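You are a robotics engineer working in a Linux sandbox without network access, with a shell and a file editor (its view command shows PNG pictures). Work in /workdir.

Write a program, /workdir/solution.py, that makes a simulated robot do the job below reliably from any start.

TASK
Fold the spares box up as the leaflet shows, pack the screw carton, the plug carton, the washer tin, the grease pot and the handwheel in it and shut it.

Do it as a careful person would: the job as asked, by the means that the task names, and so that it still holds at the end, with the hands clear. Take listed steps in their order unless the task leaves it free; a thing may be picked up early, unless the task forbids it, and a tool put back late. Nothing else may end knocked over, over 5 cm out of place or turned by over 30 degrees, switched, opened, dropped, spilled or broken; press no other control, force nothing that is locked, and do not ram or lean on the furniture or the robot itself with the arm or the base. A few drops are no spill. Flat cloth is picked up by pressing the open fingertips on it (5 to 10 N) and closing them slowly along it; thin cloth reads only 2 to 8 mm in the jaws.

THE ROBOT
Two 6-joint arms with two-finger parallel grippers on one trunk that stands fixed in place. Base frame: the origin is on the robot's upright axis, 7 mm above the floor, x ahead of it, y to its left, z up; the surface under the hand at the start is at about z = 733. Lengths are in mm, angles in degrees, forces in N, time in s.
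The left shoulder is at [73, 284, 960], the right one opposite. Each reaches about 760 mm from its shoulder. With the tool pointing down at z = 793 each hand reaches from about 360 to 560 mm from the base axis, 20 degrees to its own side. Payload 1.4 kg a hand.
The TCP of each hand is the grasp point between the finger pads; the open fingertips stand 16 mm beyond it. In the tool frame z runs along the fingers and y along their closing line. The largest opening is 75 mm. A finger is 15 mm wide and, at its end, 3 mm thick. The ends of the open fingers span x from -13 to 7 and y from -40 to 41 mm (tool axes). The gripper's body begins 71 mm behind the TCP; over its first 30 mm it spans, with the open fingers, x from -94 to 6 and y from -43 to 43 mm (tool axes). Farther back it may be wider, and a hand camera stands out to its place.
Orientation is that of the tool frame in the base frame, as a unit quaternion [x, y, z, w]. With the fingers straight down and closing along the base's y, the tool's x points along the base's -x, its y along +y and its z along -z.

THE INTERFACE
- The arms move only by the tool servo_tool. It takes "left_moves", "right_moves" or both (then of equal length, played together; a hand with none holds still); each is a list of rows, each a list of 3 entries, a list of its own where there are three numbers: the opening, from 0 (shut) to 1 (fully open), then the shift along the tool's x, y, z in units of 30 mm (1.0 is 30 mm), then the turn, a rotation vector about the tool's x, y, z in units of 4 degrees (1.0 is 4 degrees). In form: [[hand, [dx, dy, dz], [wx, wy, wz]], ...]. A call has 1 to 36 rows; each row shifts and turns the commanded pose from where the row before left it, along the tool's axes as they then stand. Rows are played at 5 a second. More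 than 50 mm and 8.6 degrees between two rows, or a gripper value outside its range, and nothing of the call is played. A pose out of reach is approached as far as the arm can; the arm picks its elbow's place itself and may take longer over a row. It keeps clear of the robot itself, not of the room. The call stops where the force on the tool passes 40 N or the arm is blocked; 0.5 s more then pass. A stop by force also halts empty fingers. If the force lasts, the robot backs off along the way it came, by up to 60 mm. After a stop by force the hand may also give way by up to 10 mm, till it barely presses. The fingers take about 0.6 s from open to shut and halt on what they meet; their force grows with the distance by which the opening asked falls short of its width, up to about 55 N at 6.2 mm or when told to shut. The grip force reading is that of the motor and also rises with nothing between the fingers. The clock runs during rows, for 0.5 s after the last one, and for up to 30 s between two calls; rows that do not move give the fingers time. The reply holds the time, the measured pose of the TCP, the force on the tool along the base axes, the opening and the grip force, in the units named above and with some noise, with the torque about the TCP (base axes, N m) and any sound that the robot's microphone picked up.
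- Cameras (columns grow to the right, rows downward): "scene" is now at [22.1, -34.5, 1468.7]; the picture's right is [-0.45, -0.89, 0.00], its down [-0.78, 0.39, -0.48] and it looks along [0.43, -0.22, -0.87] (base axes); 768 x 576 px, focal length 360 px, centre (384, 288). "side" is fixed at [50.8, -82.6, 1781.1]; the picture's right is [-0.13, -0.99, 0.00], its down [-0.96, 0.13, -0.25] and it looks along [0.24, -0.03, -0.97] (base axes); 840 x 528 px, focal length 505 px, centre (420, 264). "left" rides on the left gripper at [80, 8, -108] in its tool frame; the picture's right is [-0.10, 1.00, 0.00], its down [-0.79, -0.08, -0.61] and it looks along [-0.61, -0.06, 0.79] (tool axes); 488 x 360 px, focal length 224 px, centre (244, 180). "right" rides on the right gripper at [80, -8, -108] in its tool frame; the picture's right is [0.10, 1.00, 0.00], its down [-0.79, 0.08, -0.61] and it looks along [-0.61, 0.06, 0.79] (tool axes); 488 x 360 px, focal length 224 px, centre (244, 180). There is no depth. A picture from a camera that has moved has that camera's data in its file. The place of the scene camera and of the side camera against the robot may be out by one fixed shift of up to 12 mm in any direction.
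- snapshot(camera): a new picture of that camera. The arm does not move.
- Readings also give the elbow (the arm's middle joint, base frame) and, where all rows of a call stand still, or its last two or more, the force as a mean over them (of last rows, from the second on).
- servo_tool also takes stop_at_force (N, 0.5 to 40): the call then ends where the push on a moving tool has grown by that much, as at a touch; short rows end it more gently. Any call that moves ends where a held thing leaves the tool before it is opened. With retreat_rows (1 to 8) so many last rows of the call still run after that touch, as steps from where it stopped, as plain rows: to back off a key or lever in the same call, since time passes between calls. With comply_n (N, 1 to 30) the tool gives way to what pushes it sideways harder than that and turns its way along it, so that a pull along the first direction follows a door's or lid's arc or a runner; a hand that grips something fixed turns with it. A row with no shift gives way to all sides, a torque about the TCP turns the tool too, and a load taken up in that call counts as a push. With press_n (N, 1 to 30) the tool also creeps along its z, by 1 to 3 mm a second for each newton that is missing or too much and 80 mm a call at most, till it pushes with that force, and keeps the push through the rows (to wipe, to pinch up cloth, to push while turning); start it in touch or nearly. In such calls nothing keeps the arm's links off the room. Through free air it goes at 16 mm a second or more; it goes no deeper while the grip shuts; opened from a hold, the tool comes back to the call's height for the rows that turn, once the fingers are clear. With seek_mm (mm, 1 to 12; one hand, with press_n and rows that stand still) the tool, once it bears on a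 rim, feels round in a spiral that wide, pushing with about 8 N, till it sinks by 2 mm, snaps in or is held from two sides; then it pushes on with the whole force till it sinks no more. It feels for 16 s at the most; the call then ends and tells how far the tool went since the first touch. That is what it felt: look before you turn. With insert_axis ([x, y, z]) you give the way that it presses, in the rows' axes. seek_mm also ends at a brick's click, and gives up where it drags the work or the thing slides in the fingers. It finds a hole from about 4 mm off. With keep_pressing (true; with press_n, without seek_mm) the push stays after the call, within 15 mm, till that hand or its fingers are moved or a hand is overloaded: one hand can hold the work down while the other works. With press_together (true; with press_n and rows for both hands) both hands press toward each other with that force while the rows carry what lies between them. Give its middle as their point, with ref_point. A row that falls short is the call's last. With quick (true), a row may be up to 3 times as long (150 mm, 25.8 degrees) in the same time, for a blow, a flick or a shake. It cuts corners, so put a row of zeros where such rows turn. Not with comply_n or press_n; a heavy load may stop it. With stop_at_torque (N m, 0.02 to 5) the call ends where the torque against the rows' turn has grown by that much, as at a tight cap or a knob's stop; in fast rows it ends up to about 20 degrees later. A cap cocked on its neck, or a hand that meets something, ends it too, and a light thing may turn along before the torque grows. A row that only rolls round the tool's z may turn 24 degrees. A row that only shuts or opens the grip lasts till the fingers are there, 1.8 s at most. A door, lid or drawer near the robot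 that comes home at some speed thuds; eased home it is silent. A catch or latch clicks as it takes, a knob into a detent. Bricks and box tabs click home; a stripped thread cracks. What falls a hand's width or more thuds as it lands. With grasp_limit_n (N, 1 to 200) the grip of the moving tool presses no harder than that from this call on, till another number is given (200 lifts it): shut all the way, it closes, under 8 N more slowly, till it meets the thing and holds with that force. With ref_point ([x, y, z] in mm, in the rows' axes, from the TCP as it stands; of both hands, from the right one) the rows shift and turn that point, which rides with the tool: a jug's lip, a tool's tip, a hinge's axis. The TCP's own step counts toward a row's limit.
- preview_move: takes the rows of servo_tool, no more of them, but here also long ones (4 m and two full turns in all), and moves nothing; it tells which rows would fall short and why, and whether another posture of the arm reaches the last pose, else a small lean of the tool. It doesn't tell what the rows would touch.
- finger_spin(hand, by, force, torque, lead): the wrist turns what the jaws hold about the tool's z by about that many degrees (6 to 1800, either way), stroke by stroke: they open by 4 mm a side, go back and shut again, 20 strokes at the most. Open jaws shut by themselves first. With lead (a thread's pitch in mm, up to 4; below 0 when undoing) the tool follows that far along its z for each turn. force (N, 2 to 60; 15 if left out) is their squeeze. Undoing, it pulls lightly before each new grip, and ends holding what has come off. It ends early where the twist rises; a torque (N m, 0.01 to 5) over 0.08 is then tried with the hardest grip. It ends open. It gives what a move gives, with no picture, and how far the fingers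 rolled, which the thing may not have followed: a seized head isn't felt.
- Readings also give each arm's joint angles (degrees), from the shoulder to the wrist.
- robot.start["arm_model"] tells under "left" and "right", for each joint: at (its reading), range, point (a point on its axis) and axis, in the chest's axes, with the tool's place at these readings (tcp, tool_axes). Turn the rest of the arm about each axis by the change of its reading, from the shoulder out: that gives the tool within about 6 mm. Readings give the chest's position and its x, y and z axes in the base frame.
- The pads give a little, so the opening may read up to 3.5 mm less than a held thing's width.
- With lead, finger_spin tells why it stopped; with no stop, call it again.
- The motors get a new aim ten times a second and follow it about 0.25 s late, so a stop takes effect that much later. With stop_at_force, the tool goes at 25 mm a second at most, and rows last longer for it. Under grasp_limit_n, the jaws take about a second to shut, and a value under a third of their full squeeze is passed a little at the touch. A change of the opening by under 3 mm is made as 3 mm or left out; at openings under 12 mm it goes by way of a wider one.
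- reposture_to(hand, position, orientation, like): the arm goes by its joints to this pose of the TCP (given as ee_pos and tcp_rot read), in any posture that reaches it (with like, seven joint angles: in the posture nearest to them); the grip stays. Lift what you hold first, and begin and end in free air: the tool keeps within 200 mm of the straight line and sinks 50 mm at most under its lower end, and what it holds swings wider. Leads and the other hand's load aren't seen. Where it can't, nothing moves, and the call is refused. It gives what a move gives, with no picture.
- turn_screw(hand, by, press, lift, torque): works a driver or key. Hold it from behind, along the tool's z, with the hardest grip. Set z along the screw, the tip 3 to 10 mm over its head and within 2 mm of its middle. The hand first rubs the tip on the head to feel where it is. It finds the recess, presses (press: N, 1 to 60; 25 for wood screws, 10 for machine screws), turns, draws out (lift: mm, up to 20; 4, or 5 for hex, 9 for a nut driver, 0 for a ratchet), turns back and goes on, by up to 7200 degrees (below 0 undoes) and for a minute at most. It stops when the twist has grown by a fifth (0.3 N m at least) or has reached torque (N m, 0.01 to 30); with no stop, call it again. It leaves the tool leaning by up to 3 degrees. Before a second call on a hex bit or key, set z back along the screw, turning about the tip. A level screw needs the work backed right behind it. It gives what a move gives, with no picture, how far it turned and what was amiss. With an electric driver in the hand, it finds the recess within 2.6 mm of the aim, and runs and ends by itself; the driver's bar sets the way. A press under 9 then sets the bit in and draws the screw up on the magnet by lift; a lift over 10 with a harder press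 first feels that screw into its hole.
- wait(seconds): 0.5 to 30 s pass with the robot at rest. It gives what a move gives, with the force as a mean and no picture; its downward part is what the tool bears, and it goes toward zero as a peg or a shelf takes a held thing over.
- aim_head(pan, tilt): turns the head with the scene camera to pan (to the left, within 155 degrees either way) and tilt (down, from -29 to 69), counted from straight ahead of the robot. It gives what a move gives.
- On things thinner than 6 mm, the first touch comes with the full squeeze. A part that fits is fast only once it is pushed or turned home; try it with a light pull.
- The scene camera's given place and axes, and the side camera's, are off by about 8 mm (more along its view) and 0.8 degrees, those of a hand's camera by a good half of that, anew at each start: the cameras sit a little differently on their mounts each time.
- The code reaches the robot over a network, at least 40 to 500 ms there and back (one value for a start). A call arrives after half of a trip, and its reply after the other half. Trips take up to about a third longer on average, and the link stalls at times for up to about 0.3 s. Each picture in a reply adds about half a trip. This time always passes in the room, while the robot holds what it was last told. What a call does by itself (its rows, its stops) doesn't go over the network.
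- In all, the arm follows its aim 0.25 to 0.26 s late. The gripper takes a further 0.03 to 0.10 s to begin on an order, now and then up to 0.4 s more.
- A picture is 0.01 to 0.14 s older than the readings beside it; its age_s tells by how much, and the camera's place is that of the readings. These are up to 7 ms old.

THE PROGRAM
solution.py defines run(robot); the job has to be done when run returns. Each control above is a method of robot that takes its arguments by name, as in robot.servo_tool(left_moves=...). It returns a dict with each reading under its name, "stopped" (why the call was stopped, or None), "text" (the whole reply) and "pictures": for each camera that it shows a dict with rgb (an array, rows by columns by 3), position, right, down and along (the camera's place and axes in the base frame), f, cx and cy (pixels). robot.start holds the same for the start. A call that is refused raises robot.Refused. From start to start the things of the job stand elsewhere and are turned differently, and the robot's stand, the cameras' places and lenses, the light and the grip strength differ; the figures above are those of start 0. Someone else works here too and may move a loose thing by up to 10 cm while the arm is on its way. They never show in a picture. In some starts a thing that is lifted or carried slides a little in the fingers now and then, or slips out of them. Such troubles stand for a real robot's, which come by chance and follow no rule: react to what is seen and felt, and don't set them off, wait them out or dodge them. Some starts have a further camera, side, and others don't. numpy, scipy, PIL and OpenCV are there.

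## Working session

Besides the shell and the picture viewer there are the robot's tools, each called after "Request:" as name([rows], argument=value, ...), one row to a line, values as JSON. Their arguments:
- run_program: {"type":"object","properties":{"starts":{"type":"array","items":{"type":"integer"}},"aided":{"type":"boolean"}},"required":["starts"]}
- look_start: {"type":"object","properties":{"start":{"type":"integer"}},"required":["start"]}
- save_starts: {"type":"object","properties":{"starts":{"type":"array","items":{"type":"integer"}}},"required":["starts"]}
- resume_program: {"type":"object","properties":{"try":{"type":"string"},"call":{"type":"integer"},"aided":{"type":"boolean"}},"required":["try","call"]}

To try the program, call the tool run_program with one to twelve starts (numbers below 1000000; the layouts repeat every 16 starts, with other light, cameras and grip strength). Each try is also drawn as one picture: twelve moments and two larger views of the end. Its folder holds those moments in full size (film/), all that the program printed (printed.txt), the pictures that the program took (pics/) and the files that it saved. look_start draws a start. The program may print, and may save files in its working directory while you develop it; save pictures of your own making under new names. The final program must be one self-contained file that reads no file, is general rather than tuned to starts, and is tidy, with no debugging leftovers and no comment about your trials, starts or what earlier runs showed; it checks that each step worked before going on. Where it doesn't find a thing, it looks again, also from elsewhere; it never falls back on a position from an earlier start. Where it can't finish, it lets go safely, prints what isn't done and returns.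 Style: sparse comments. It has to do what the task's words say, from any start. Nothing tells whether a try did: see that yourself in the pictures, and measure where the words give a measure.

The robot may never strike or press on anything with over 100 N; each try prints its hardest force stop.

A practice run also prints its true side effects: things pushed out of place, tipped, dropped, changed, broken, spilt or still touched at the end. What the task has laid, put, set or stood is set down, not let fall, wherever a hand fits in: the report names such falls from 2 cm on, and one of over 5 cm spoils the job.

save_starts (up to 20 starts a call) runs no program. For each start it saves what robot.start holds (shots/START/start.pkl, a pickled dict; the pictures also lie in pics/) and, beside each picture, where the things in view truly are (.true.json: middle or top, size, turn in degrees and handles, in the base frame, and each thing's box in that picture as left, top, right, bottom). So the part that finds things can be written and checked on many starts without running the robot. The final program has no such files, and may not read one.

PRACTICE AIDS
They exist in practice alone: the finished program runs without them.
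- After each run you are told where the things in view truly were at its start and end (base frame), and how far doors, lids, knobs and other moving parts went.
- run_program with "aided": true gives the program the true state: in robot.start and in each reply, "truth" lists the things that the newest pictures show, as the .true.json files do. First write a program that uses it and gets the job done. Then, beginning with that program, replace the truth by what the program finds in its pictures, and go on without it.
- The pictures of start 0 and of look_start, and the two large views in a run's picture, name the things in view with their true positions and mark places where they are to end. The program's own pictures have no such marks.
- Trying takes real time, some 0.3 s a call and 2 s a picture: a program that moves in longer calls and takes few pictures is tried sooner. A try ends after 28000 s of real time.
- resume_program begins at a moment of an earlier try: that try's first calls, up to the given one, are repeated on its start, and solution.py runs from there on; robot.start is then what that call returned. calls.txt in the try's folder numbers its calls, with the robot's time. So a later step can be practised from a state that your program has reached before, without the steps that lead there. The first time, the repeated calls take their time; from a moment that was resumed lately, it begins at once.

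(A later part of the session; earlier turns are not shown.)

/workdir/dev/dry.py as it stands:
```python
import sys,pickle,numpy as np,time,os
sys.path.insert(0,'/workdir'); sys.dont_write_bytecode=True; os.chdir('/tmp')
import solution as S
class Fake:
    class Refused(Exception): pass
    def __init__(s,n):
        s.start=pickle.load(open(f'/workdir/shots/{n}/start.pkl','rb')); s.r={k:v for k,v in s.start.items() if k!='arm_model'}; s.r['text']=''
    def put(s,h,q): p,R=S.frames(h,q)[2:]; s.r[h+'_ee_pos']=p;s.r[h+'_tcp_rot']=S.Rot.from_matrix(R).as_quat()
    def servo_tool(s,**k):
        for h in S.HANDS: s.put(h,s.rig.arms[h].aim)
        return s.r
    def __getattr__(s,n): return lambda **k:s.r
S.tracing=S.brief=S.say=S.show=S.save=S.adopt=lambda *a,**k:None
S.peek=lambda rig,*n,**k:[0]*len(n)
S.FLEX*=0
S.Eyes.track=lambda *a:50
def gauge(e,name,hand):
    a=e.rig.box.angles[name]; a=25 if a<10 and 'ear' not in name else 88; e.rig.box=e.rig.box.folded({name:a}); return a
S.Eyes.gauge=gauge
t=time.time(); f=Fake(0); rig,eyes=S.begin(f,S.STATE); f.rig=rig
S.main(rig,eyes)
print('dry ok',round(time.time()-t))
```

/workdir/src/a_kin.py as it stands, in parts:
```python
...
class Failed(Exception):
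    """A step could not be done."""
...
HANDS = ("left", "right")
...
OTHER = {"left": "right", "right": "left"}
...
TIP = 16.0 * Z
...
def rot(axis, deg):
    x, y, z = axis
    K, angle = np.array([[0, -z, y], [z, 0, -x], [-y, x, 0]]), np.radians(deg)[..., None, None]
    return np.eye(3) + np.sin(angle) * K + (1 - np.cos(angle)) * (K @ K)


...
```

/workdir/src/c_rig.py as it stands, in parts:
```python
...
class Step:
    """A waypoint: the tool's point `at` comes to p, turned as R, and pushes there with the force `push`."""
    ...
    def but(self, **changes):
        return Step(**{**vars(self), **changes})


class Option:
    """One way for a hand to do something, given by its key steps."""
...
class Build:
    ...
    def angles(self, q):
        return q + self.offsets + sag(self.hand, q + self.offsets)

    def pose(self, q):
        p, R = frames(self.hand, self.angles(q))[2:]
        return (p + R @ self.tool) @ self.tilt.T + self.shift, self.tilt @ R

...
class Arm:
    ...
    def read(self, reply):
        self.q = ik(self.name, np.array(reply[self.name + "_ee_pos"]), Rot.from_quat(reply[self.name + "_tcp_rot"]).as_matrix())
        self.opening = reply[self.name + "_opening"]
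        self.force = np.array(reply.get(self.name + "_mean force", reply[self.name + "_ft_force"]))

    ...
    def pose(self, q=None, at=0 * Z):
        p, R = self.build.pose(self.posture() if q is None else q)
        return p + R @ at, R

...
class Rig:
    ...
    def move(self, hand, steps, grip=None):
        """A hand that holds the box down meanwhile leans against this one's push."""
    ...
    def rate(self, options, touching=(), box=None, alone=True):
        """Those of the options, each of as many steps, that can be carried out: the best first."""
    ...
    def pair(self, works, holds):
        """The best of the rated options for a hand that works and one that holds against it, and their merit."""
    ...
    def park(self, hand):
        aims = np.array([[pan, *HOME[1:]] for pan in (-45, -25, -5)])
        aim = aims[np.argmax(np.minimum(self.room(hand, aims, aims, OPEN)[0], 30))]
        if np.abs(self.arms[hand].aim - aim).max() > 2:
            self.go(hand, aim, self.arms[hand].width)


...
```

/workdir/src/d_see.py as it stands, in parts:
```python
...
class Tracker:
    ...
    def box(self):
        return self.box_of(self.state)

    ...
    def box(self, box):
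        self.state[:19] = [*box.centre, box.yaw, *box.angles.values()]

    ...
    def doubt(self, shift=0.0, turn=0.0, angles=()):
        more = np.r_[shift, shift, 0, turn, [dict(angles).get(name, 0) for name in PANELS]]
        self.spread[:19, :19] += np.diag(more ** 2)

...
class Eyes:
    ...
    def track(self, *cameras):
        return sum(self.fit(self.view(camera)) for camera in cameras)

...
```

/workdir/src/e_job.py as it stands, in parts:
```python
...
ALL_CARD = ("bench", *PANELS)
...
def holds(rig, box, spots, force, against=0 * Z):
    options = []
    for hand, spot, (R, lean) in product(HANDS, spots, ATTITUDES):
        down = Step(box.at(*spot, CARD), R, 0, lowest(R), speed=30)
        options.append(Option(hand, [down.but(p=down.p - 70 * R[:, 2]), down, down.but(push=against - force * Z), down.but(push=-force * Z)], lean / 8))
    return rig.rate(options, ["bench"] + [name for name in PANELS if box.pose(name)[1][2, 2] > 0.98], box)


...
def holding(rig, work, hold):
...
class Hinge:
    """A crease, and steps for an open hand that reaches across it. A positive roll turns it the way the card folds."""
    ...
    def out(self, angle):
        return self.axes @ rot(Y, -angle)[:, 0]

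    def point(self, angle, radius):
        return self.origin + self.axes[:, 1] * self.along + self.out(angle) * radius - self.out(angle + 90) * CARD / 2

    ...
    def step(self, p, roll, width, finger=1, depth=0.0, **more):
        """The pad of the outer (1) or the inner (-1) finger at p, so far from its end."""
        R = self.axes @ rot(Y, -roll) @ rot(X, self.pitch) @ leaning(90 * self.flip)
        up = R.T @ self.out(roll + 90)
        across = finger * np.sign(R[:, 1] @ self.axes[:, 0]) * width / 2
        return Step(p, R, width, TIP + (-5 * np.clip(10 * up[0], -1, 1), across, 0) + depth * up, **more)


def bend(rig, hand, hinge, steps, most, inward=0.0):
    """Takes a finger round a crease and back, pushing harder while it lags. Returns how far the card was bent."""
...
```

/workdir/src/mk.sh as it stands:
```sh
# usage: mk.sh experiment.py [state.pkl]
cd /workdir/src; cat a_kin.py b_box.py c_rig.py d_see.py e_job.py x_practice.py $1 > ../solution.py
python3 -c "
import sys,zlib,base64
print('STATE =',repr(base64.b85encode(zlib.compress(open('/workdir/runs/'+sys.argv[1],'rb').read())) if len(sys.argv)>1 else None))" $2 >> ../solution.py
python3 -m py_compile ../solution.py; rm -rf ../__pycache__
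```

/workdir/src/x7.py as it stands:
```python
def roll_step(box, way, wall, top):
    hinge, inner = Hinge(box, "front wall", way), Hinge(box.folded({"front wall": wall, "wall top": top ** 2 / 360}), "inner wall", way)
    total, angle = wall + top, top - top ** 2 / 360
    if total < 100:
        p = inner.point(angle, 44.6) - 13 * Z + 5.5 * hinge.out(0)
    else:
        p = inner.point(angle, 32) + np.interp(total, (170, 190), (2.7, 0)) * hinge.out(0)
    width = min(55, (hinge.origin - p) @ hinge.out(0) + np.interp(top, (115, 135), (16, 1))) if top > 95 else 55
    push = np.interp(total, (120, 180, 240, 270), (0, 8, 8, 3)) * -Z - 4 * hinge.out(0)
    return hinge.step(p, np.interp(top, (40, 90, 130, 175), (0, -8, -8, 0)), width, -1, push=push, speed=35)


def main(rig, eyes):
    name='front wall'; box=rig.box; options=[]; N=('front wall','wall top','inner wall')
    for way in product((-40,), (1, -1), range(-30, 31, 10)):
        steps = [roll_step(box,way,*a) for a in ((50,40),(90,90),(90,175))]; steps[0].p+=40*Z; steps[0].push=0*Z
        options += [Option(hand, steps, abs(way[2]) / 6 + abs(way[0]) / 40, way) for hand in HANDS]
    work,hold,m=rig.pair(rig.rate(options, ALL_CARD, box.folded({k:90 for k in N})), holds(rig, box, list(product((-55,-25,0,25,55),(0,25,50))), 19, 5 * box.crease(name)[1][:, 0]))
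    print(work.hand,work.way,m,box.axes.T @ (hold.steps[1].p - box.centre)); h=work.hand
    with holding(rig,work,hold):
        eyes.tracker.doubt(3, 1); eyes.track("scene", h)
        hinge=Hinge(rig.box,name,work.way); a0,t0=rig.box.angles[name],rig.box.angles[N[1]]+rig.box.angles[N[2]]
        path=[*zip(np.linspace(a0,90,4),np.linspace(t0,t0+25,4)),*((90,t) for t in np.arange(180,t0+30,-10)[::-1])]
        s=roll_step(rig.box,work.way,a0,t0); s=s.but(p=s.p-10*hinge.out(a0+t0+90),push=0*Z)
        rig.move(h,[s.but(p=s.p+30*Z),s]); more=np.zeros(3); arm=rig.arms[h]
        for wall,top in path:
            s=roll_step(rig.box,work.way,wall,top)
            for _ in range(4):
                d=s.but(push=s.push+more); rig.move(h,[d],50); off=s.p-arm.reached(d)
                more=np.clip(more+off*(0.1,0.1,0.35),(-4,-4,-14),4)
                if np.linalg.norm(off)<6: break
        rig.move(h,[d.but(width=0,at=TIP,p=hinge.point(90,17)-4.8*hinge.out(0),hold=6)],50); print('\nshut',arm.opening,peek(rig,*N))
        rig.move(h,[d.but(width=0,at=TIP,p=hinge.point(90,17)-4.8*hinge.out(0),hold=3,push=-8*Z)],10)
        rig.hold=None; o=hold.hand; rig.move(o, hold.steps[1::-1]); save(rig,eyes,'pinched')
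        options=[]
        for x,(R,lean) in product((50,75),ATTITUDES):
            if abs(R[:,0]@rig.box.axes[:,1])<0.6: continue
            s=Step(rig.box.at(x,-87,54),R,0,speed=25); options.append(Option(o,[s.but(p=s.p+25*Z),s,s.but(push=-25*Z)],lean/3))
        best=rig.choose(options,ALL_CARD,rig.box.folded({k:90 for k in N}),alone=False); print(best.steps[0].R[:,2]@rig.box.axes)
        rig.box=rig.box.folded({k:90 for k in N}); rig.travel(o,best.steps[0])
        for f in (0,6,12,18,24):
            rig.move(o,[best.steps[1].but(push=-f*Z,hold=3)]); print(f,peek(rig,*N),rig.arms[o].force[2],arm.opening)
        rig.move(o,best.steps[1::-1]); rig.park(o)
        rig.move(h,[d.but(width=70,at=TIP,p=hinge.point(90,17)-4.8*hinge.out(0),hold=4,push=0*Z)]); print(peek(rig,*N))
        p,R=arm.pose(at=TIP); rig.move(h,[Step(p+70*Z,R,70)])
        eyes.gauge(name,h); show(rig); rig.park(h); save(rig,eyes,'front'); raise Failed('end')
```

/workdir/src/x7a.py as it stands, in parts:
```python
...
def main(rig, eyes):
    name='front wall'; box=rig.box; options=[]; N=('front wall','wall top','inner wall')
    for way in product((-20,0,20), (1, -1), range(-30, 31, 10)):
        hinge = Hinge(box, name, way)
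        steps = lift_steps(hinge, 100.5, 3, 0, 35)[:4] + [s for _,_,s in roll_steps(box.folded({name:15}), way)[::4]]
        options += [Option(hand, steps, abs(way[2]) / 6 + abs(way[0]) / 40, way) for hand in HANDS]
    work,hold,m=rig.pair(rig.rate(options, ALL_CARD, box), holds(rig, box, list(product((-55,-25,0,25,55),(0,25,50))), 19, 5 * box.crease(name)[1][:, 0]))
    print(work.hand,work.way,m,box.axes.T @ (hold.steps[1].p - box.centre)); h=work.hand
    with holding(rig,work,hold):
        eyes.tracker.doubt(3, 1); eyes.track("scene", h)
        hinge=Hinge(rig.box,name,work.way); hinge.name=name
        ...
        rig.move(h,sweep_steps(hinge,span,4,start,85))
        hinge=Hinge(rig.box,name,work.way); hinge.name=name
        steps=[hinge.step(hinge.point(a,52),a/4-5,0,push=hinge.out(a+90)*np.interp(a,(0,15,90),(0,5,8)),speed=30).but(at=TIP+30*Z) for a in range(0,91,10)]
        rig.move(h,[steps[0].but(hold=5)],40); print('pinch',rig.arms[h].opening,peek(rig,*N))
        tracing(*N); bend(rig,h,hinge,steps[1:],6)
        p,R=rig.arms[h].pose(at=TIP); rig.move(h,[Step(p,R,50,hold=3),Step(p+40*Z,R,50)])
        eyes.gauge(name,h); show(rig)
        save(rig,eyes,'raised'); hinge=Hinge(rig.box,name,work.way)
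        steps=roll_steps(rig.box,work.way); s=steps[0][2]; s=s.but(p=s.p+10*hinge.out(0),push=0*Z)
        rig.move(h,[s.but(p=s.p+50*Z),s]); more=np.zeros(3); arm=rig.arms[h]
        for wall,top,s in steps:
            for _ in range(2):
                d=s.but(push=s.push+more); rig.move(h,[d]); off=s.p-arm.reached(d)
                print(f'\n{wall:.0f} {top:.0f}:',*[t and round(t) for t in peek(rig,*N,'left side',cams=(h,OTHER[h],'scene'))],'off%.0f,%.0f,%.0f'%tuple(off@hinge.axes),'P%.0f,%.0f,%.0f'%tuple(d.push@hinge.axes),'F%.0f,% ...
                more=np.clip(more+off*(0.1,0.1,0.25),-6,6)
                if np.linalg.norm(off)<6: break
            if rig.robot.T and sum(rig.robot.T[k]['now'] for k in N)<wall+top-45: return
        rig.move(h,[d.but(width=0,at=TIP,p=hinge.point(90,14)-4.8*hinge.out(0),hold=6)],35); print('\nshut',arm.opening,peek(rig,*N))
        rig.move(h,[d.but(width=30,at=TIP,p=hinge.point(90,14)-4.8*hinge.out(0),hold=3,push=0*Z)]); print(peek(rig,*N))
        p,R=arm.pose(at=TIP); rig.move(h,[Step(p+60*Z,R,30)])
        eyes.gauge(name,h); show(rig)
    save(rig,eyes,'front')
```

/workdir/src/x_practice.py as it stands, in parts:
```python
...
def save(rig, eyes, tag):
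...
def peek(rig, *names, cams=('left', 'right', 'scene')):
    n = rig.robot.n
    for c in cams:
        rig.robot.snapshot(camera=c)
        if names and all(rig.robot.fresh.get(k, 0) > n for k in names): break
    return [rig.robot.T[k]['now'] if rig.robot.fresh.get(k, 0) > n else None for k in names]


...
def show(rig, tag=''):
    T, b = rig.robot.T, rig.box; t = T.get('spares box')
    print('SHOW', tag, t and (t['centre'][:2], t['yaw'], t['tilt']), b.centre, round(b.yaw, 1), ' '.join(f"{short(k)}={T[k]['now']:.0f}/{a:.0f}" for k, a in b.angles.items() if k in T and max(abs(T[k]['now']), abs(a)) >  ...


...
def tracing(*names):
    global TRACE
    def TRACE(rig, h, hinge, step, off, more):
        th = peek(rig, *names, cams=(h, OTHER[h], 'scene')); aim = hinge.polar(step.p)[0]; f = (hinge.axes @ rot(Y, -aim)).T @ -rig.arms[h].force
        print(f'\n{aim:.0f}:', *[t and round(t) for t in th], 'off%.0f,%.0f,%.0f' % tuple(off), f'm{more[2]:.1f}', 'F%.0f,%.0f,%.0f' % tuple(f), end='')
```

```bash
cd /workdir/runs/052_start12; ls pics/*.png | tail -14 | tr '\n' ' '; ls film; cat ../../dev/mont.py | head -20
```

```text
pics/501_scene.png pics/503_right.png pics/534_left.png pics/539_left.png pics/541_left.png pics/543_left.png pics/545_left.png pics/547_left.png pics/551_left.png pics/554_scene.png pics/556_left.png pics/558_right.png 00_697s.png
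01_697s.png
02_712s.png
03_712s.png
04_712s.png
05_752s.png
06_752s.png
07_787s.png
08_787s.png
09_787s.png
10_794s.png
11_794s.png
import sys, numpy as np
from PIL import Image, ImageDraw
# usage: mont.py out cols scale [rot] files...
out=sys.argv[1]; cols=int(sys.argv[2]); sc=float(sys.argv[3]); fs=sys.argv[4:]
rot=False; crop=None
if fs[0]=='rot': rot=True; fs=fs[1:]
if fs[0].startswith('crop'): crop=tuple(map(int,fs[0][4:].split(','))); fs=fs[1:]
ims=[]
for f in fs:
    im=Image.open(f).convert('RGB')
    if crop: im=im.crop(crop)
    if rot: im=im.rotate(180)
    im=im.resize((int(im.width*sc),int(im.height*sc)),Image.LANCZOS)
    ImageDraw.Draw(im).text((3,3),f.split('/')[-1],fill=(255,255,0))
    ims.append(im)
w=max(i.width for i in ims);h=max(i.height for i in ims)
M=Image.new('RGB',(w*cols,h*((len(ims)+cols-1)//cols)))
for k,i in enumerate(ims): M.paste(i,(w*(k%cols),h*(k//cols)))
M.save(out)
```

```bash
cd /workdir/runs/052_start12/pics; python3 ../../../dev/mont.py /workdir/v/a.png 2 1.3 547_left.png 551_left.png 556_left.png 558_right.png
```

```text
(no output)
```

View /workdir/v/a.png

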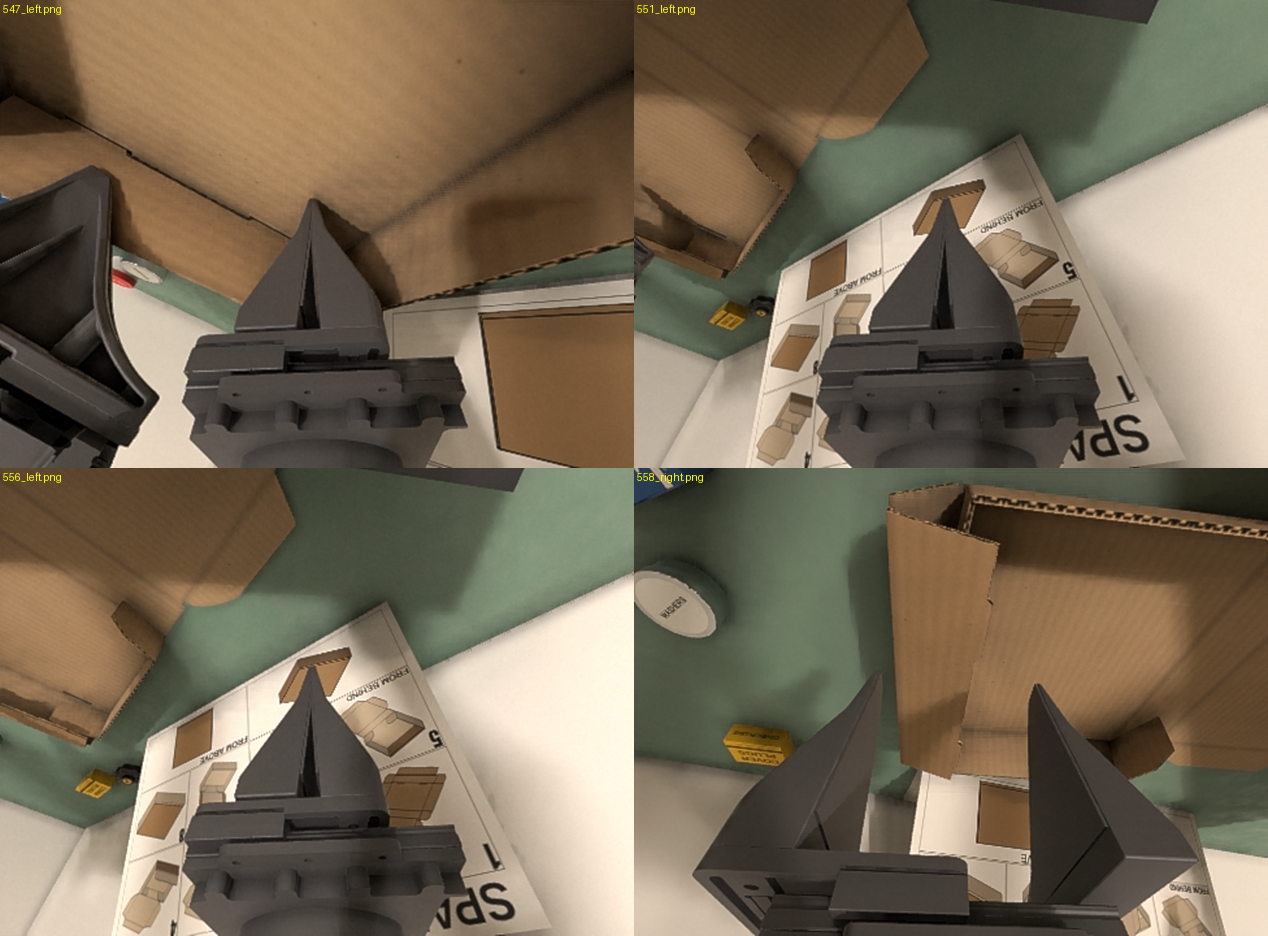

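```bash
cd /workdir/src; python3 - <<'E'
s=open('x7.py').read()
a=s.index("def main")
s=s[:a]+'''def hoist_steps(box, name, way, radius, half, force, lean, end):
    side, flip, pitch = way
    hinge = Hinge(box, name, (side * half, flip, pitch))
    inward = -side * hinge.axes[:, 1]
    grip = Hinge(box, name, (0, flip, pitch)); grip.axes = hinge.axes @ rot(Z, 90 * side)
    edge = grip.step(hinge.point(0, radius), -6, 65, speed=30)
    beside = edge.but(p=edge.p - 9 * inward)
    steps = [beside.but(p=beside.p + 35 * Z), beside, beside.but(push=-5 * Z, hold=1), edge.but(push=(lean + 1) * inward - 3 * Z, hold=2)]
    return steps + [edge.but(p=hinge.point(a, radius), push=lean * inward + force * hinge.out(a + 90), speed=20) for a in np.linspace(0, end, 8)[1:]]


def hoist(rig):
    name='front wall'; box=rig.box; options=[]; N=('front wall','wall top','inner wall'); eyes=rig.eyes
    for way in product((1, -1), (1, -1), range(-30, 31, 10)):
        steps = hoist_steps(box, name, way, 86, 97, 2, 6, 42)
        options += [Option(hand, steps[:4]+steps[-1:], abs(way[2]) / 6, way) for hand in HANDS]
    work,hold,m=rig.pair(rig.rate(options, ALL_CARD, box), holds(rig, box, list(product((-55,-25,0,25,55),(-55,-25,0))), 21))
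    print(work.hand,work.way,m,box.axes.T @ (hold.steps[1].p - box.centre)); h=work.hand
    with holding(rig,work,hold):
        eyes.tracker.doubt(3, 1); eyes.track("scene", h)
        hinge=Hinge(rig.box,name); hinge.name=name; tracing(*N)
        steps=hoist_steps(rig.box, name, work.way, 86, 97, 2, 6, 42)
        rig.move(h,steps[:4]); bend(rig,h,hinge,steps[4:],3)
        p,R=rig.arms[h].pose(at=TIP); p=p+1.5*(steps[1].p-steps[3].p); rig.move(h,[Step(p,R,65),Step(p+40*Z,R,65)])
        eyes.gauge(name,h); show(rig)
    save(rig,eyes,'hoist')


'''+s[a:]
s=s.replace("def main(rig, eyes):\n","def main(rig, eyes):\n    hoist(rig); return\n")
open('x7.py','w').write(s)
E
sh mk.sh x7.py 046_start12/ears.pkl; python3 ../dev/dry.py 2>&1| sed -n '1,4p;$p'
```

```text
right (-1, 1, 0) -20.433185808841685 [ 25. -55.   3.]
peak 42 more 1.0 n7 dry ok 1
peak 42 more 1.0 n7 dry ok 1
```

Request:
resume_program(try="046_start12", call=325, aided=true)

```text
start 12: the program ran to its end; ended at 620 s after 34 calls; force stops 0; side effects: none; picture: runs/053_start12/film.png
truly, at the start (base frame, mm): spares box middle [340.0, 34.0, 742.0], turned 44.0 degrees; screw carton middle [490.0, -228.0, 752.0], turned -105.0 degrees; spares box inside top [339.0, 35.0, 744.0], turned 44.0 degrees; plug carton middle [673.0, -34.0, 752.0], turned -43.0 degrees; washer tin middle [559.0, -162.0, 751.0], turned 178.0 degrees; grease pot middle [594.0, -225.0, 753.0], turned -139.0 degrees; handwheel middle [603.0, 69.0, 753.0], turned 52.0 degrees; spares box back wall middle [259.0, 117.0, 742.0], turned to -0.0 degrees (shut 90.0, open 0.0); spares box left front ear middle [332.0, -138.0, 742.0], turned to -0.0 degrees (shut 90.0, open 0.0); spares box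 right side middle [430.0, 122.0, 742.0], turned to 0.0 degrees (shut 90.0, open 0.0); spares box right back ear middle [349.0, 205.0, 742.0], turned to 0.0 degrees (shut 90.0, open 0.0); leaflet middle [459.0, 287.0, 888.0], turned -51.0 degrees; spares box left side middle [250.0, -54.0, 742.0], turned to 0.0 degrees (shut 90.0, open 0.0); spares box left back ear middle [169.0, 29.0, 742.0], turned to 0.0 degrees (shut 90.0, open 0.0); spares box front wall middle [421.0, -49.0, 742.0], turned to -0.0 degrees (shut 90.0, open 0.0); spares box lid middle [181.0, 196.0, 742.0], turned to 0.0 degrees (shut 90.0, open 0.0)
truly, at the end (base frame, mm): spares box middle [355.0, 26.0, 742.0], turned 54.0 degrees; screw carton middle [490.0, -228.0, 752.0], turned -105.0 degrees; spares box inside top [354.0, 27.0, 744.0], turned 54.0 degrees; plug carton middle [673.0, -34.0, 752.0], turned -43.0 degrees; washer tin middle [559.0, -162.0, 751.0], turned 178.0 degrees; grease pot middle [594.0, -225.0, 753.0], turned -139.0 degrees; handwheel middle [642.0, 34.0, 753.0], turned 51.0 degrees; spares box right side middle [416.0, 110.0, 767.0], turned to 83.8 degrees (shut 90.0, open 0.0); spares box right front ear middle [476.0, 32.0, 770.0], turned to 78.9 degrees (shut 90.0, open 0.0); spares box right back ear middle [322.0, 147.0, 769.0], turned to 70.1 degrees (shut 90.0, open 0.0); spares box front wall middle [449.0, -42.0, 742.0], turned to 0.2 degrees (shut 90.0, open 0.0); spares box back wall middle [261.0, 94.0, 742.0], turned to -0.0 degrees (shut 90.0, open 0.0); spares box left front ear middle [386.0, -96.0, 773.0], turned to 73.5 degrees (shut 90.0, open 0.0); spares box left side middle [292.0, -61.0, 766.0], turned to 75.9 degrees (shut 90.0, open 0.0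); spares box wall top middle [472.0, -59.0, 743.0], turned to 0.5 degrees (shut 90.0, open 0.0); spares box inner wall middle [494.0, -75.0, 743.0], turned to 0.8 degrees (shut 90.0, open 0.0)
truly, parts that move: spares box back wall turns from 90 (shut) to 0 (open) degrees: -0 at the start, -0 to -0 on the way, -0 at the end; spares box left front ear turns from 90 (shut) to 0 (open) degrees: -0 at the start, -0 to 73.6 on the way, 73.5 at the end; spares box right side turns from 90 (shut) to 0 (open) degrees: 0 at the start, 0 to 83.8 on the way, 83.8 at the end; spares box right back ear turns from 90 (shut) to 0 (open) degrees: 0 at the start, 0 to 70.1 on the way, 70.1 at the end; spares box left side turns from 90 (shut) to 0 (open) degrees: 0 at the start, 0 to 75.9 on the way, 75.9 at the end; spares box left back ear turns from 90 (shut) to 0 (open) degrees: 0 at the start, 0 to 0 on the way, 0 at the end; spares box front wall turns from 90 (shut) to 0 (open) degrees: -0 at the start, -0 to 10.2 on the way, 0.2 at the end; spares box lid turns from 90 (shut) to 0 (open) degrees: 0 at the start, 0 to 0 on the way, 0 at the end
right (-1, 1, 0) -20.433185808841685 [ 25. -55.   3.]

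6: 6 2 1 off-4,-3,-0 m0.0 F-1,3,3
12: 10 3 2 off-3,-3,2 m-0.0 F-0,6,3
18: 0 0 1 off-3,-30,-9 m0.5 F-1,1,0
24: 0 0 1 off-2,-24,-4 m-1.9 F-1,-0,1
30: 0 0 1 off-1,-19,1 m-3.0 F-2,-3,1
36: 0 0 1 off-1,-17,2 m-2.6 F-1,0,1
42: 0 0 1 off-1,-18,0 m-2.1 F-0,-2,2peak 42 more -2.1 n7 0 r87 y-78 a41 F-1,-2,1 H26 | SHOW  ([355.0, 27.0], 54.0, 0) [367.8  22.3 741. ] 54.2 ls=76/76 lfe=74/74 rs=84/84 rfe=79/79 rbe=70/70
<hoist@34>
```

```bash
cd /workdir/src; python3 - <<'E'
s=open('x7.py').read()
s=s.replace("86, 97, 2, 6, 42","86, 97, 2, 10, 60").replace("product((-55,-25,0,25,55),(-55,-25,0))), 21","product((-25,0,25),(-78,))), 22")
s=s.replace("hoist(rig); return","hoist(rig)\n    if rig.box.angles['front wall']<10: return")
s=s.replace("product((-40,), (1, -1), range","product((-20,0,20), (1, -1), range")
s=s.replace("((50,40),(90,90),(90,175))","((25,0),(90,90),(90,175))")
s=s.replace("np.linspace(a0,90,4),np.linspace(t0,t0+25,4)","np.linspace(a0,90,6),np.linspace(t0,t0+15,6)").replace("np.arange(180,t0+30,-10)","np.arange(180,t0+20,-13)")
s=s.replace("- 13 * Z + 5.5","- 19 * Z + 6.3").replace("inner.point(angle, 32)","inner.point(angle, 27)").replace("top ** 2 / 360","min(top * 0.8, 90)").replace("- 4 * hinge.out(0)","- 2 * hinge.out(0)").replace("(0, 8, 8, 3)","(0, 5, 5, 3)")
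s=s.replace("s.p-10*hinge.out(a0+t0+90)","s.p+10*hinge.out(0)")
s=s.replace("                more=np.clip","""                print(f'\\n{wall:.0f} {top:.0f}:',*[t and round(t) for t in peek(rig,*N,'left side',cams=(h,OTHER[h],'scene'))],'off%.0f,%.0f'%tuple((off@hinge.axes)[::2]),'P%.0f,%.0f'%tuple((d.push@hinge.axes)[::2]),'F%.0f,%.0f'%tuple((-arm.force@hinge.axes)[::2]),end='')
                more=np.clip""")
a=s.index("        rig.move(h,[d.but(width=0,at=TIP,p=hinge.point(90,17)-4.8*hinge.out(0),hold=3"); b=s.index("        rig.move(h,[d.but(width=70")
s=s[:a]+s[b:]
s=s.replace("rig.park(h); save(rig,eyes,'front'); raise Failed('end')","\n    save(rig,eyes,'front')")
open('x7.py','w').write(s)
E
sh mk.sh x7.py 046_start12/ears.pkl; python3 ../dev/dry.py 2>&1| sed -n '1,3p;$p'
```

```text
right (-1, 1, 0) -27.970387288988178 [-25. -78.   3.]
peak 60 more 1.1 n7 right (-20, 1, 10) -13.172919548071697 [25. 50.  3.]

dry ok 1
```

```bash
cd /workdir && ls && ls src && wc -l src/*.py && cat src/x7.py && cat src/mk.sh
```

```text
dev
pics
runs
shots
solution.py
src
start0
v
a_kin.py
b_box.py
c_rig.py
d_see.py
e_job.py
mk.sh
old_job.py
x1.py
x2.py
x3.py
x4.py
x5.py
x6.py
x7.py
x7a.py
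x8.py
x_lib.py
x_practice.py
  159 src/a_kin.py
   76 src/b_box.py
  310 src/c_rig.py
  418 src/d_see.py
  232 src/e_job.py
  154 src/old_job.py
   73 src/x1.py
   28 src/x2.py
   34 src/x3.py
   86 src/x4.py
    9 src/x5.py
   24 src/x6.py
   69 src/x7.py
   59 src/x7a.py
   22 src/x8.py
   18 src/x_lib.py
  118 src/x_practice.py
 1889 total


def roll_step(box, way, wall, top):
    hinge, inner = Hinge(box, "front wall", way), Hinge(box.folded({"front wall": wall, "wall top": min(top * 0.8, 90)}), "inner wall", way)
    total, angle = wall + top, top - min(top * 0.8, 90)
    if total < 100:
        p = inner.point(angle, 44.6) - 19 * Z + 6.3 * hinge.out(0)
    else:
        p = inner.point(angle, 27) + np.interp(total, (170, 190), (2.7, 0)) * hinge.out(0)
    width = min(55, (hinge.origin - p) @ hinge.out(0) + np.interp(top, (115, 135), (16, 1))) if top > 95 else 55
    push = np.interp(total, (120, 180, 240, 270), (0, 5, 5, 3)) * -Z - 2 * hinge.out(0)
    return hinge.step(p, np.interp(top, (40, 90, 130, 175), (0, -8, -8, 0)), width, -1, push=push, speed=35)


def hoist_steps(box, name, way, radius, half, force, lean, end):
    side, flip, pitch = way
    hinge = Hinge(box, name, (side * half, flip, pitch))
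    inward = -side * hinge.axes[:, 1]
    grip = Hinge(box, name, (0, flip, pitch)); grip.axes = hinge.axes @ rot(Z, 90 * side)
    edge = grip.step(hinge.point(0, radius), -6, 65, speed=30)
    beside = edge.but(p=edge.p - 9 * inward)
    steps = [beside.but(p=beside.p + 35 * Z), beside, beside.but(push=-5 * Z, hold=1), edge.but(push=(lean + 1) * inward - 3 * Z, hold=2)]
    return steps + [edge.but(p=hinge.point(a, radius), push=lean * inward + force * hinge.out(a + 90), speed=20) for a in np.linspace(0, end, 8)[1:]]


def hoist(rig):
    name='front wall'; box=rig.box; options=[]; N=('front wall','wall top','inner wall'); eyes=rig.eyes
    for way in product((1, -1), (1, -1), range(-30, 31, 10)):
        steps = hoist_steps(box, name, way, 86, 97, 2, 10, 60)
        options += [Option(hand, steps[:4]+steps[-1:], abs(way[2]) / 6, way) for hand in HANDS]
    work,hold,m=rig.pair(rig.rate(options, ALL_CARD, box), holds(rig, box, list(product((-25,0,25),(-78,))), 22))
    print(work.hand,work.way,m,box.axes.T @ (hold.steps[1].p - box.centre)); h=work.hand
    with holding(rig,work,hold):
        eyes.tracker.doubt(3, 1); eyes.track("scene", h)
        hinge=Hinge(rig.box,name); hinge.name=name; tracing(*N)
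        steps=hoist_steps(rig.box, name, work.way, 86, 97, 2, 10, 60)
        rig.move(h,steps[:4]); bend(rig,h,hinge,steps[4:],3)
        p,R=rig.arms[h].pose(at=TIP); p=p+1.5*(steps[1].p-steps[3].p); rig.move(h,[Step(p,R,65),Step(p+40*Z,R,65)])
        eyes.gauge(name,h); show(rig)
    save(rig,eyes,'hoist')


def main(rig, eyes):
    hoist(rig)
    if rig.box.angles['front wall']<10: return
    name='front wall'; box=rig.box; options=[]; N=('front wall','wall top','inner wall')
    for way in product((-20,0,20), (1, -1), range(-30, 31, 10)):
        steps = [roll_step(box,way,*a) for a in ((25,0),(90,90),(90,175))]; steps[0].p+=40*Z; steps[0].push=0*Z
        options += [Option(hand, steps, abs(way[2]) / 6 + abs(way[0]) / 40, way) for hand in HANDS]
    work,hold,m=rig.pair(rig.rate(options, ALL_CARD, box.folded({k:90 for k in N})), holds(rig, box, list(product((-55,-25,0,25,55),(0,25,50))), 19, 5 * box.crease(name)[1][:, 0]))
    print(work.hand,work.way,m,box.axes.T @ (hold.steps[1].p - box.centre)); h=work.hand
    with holding(rig,work,hold):
        eyes.tracker.doubt(3, 1); eyes.track("scene", h)
        hinge=Hinge(rig.box,name,work.way); a0,t0=rig.box.angles[name],rig.box.angles[N[1]]+rig.box.angles[N[2]]
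        path=[*zip(np.linspace(a0,90,6),np.linspace(t0,t0+15,6)),*((90,t) for t in np.arange(180,t0+20,-13)[::-1])]
        s=roll_step(rig.box,work.way,a0,t0); s=s.but(p=s.p+10*hinge.out(0),push=0*Z)
        rig.move(h,[s.but(p=s.p+30*Z),s]); more=np.zeros(3); arm=rig.arms[h]
        for wall,top in path:
            s=roll_step(rig.box,work.way,wall,top)
            for _ in range(4):
                d=s.but(push=s.push+more); rig.move(h,[d],50); off=s.p-arm.reached(d)
                print(f'\n{wall:.0f} {top:.0f}:',*[t and round(t) for t in peek(rig,*N,'left side',cams=(h,OTHER[h],'scene'))],'off%.0f,%.0f'%tuple((off@hinge.axes)[::2]),'P%.0f,%.0f'%tuple((d.push@hinge.axes)[::2]),'F%.0f,%.0f'%tuple((-arm.force@hinge.axes)[::2]),end='')
                more=np.clip(more+off*(0.1,0.1,0.35),(-4,-4,-14),4)
                if np.linalg.norm(off)<6: break
        rig.move(h,[d.but(width=0,at=TIP,p=hinge.point(90,17)-4.8*hinge.out(0),hold=6)],50); print('\nshut',arm.opening,peek(rig,*N))
        rig.move(h,[d.but(width=70,at=TIP,p=hinge.point(90,17)-4.8*hinge.out(0),hold=4,push=0*Z)]); print(peek(rig,*N))
        p,R=arm.pose(at=TIP); rig.move(h,[Step(p+70*Z,R,70)])
        eyes.gauge(name,h); show(rig); 
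    save(rig,eyes,'front')
# usage: mk.sh experiment.py [state.pkl]
cd /workdir/src; cat a_kin.py b_box.py c_rig.py d_see.py e_job.py x_practice.py $1 > ../solution.py
python3 -c "
import sys,zlib,base64
print('STATE =',repr(base64.b85encode(zlib.compress(open('/workdir/runs/'+sys.argv[1],'rb').read())) if len(sys.argv)>1 else None))" $2 >> ../solution.py
python3 -m py_compile ../solution.py; rm -rf ../__pycache__
```

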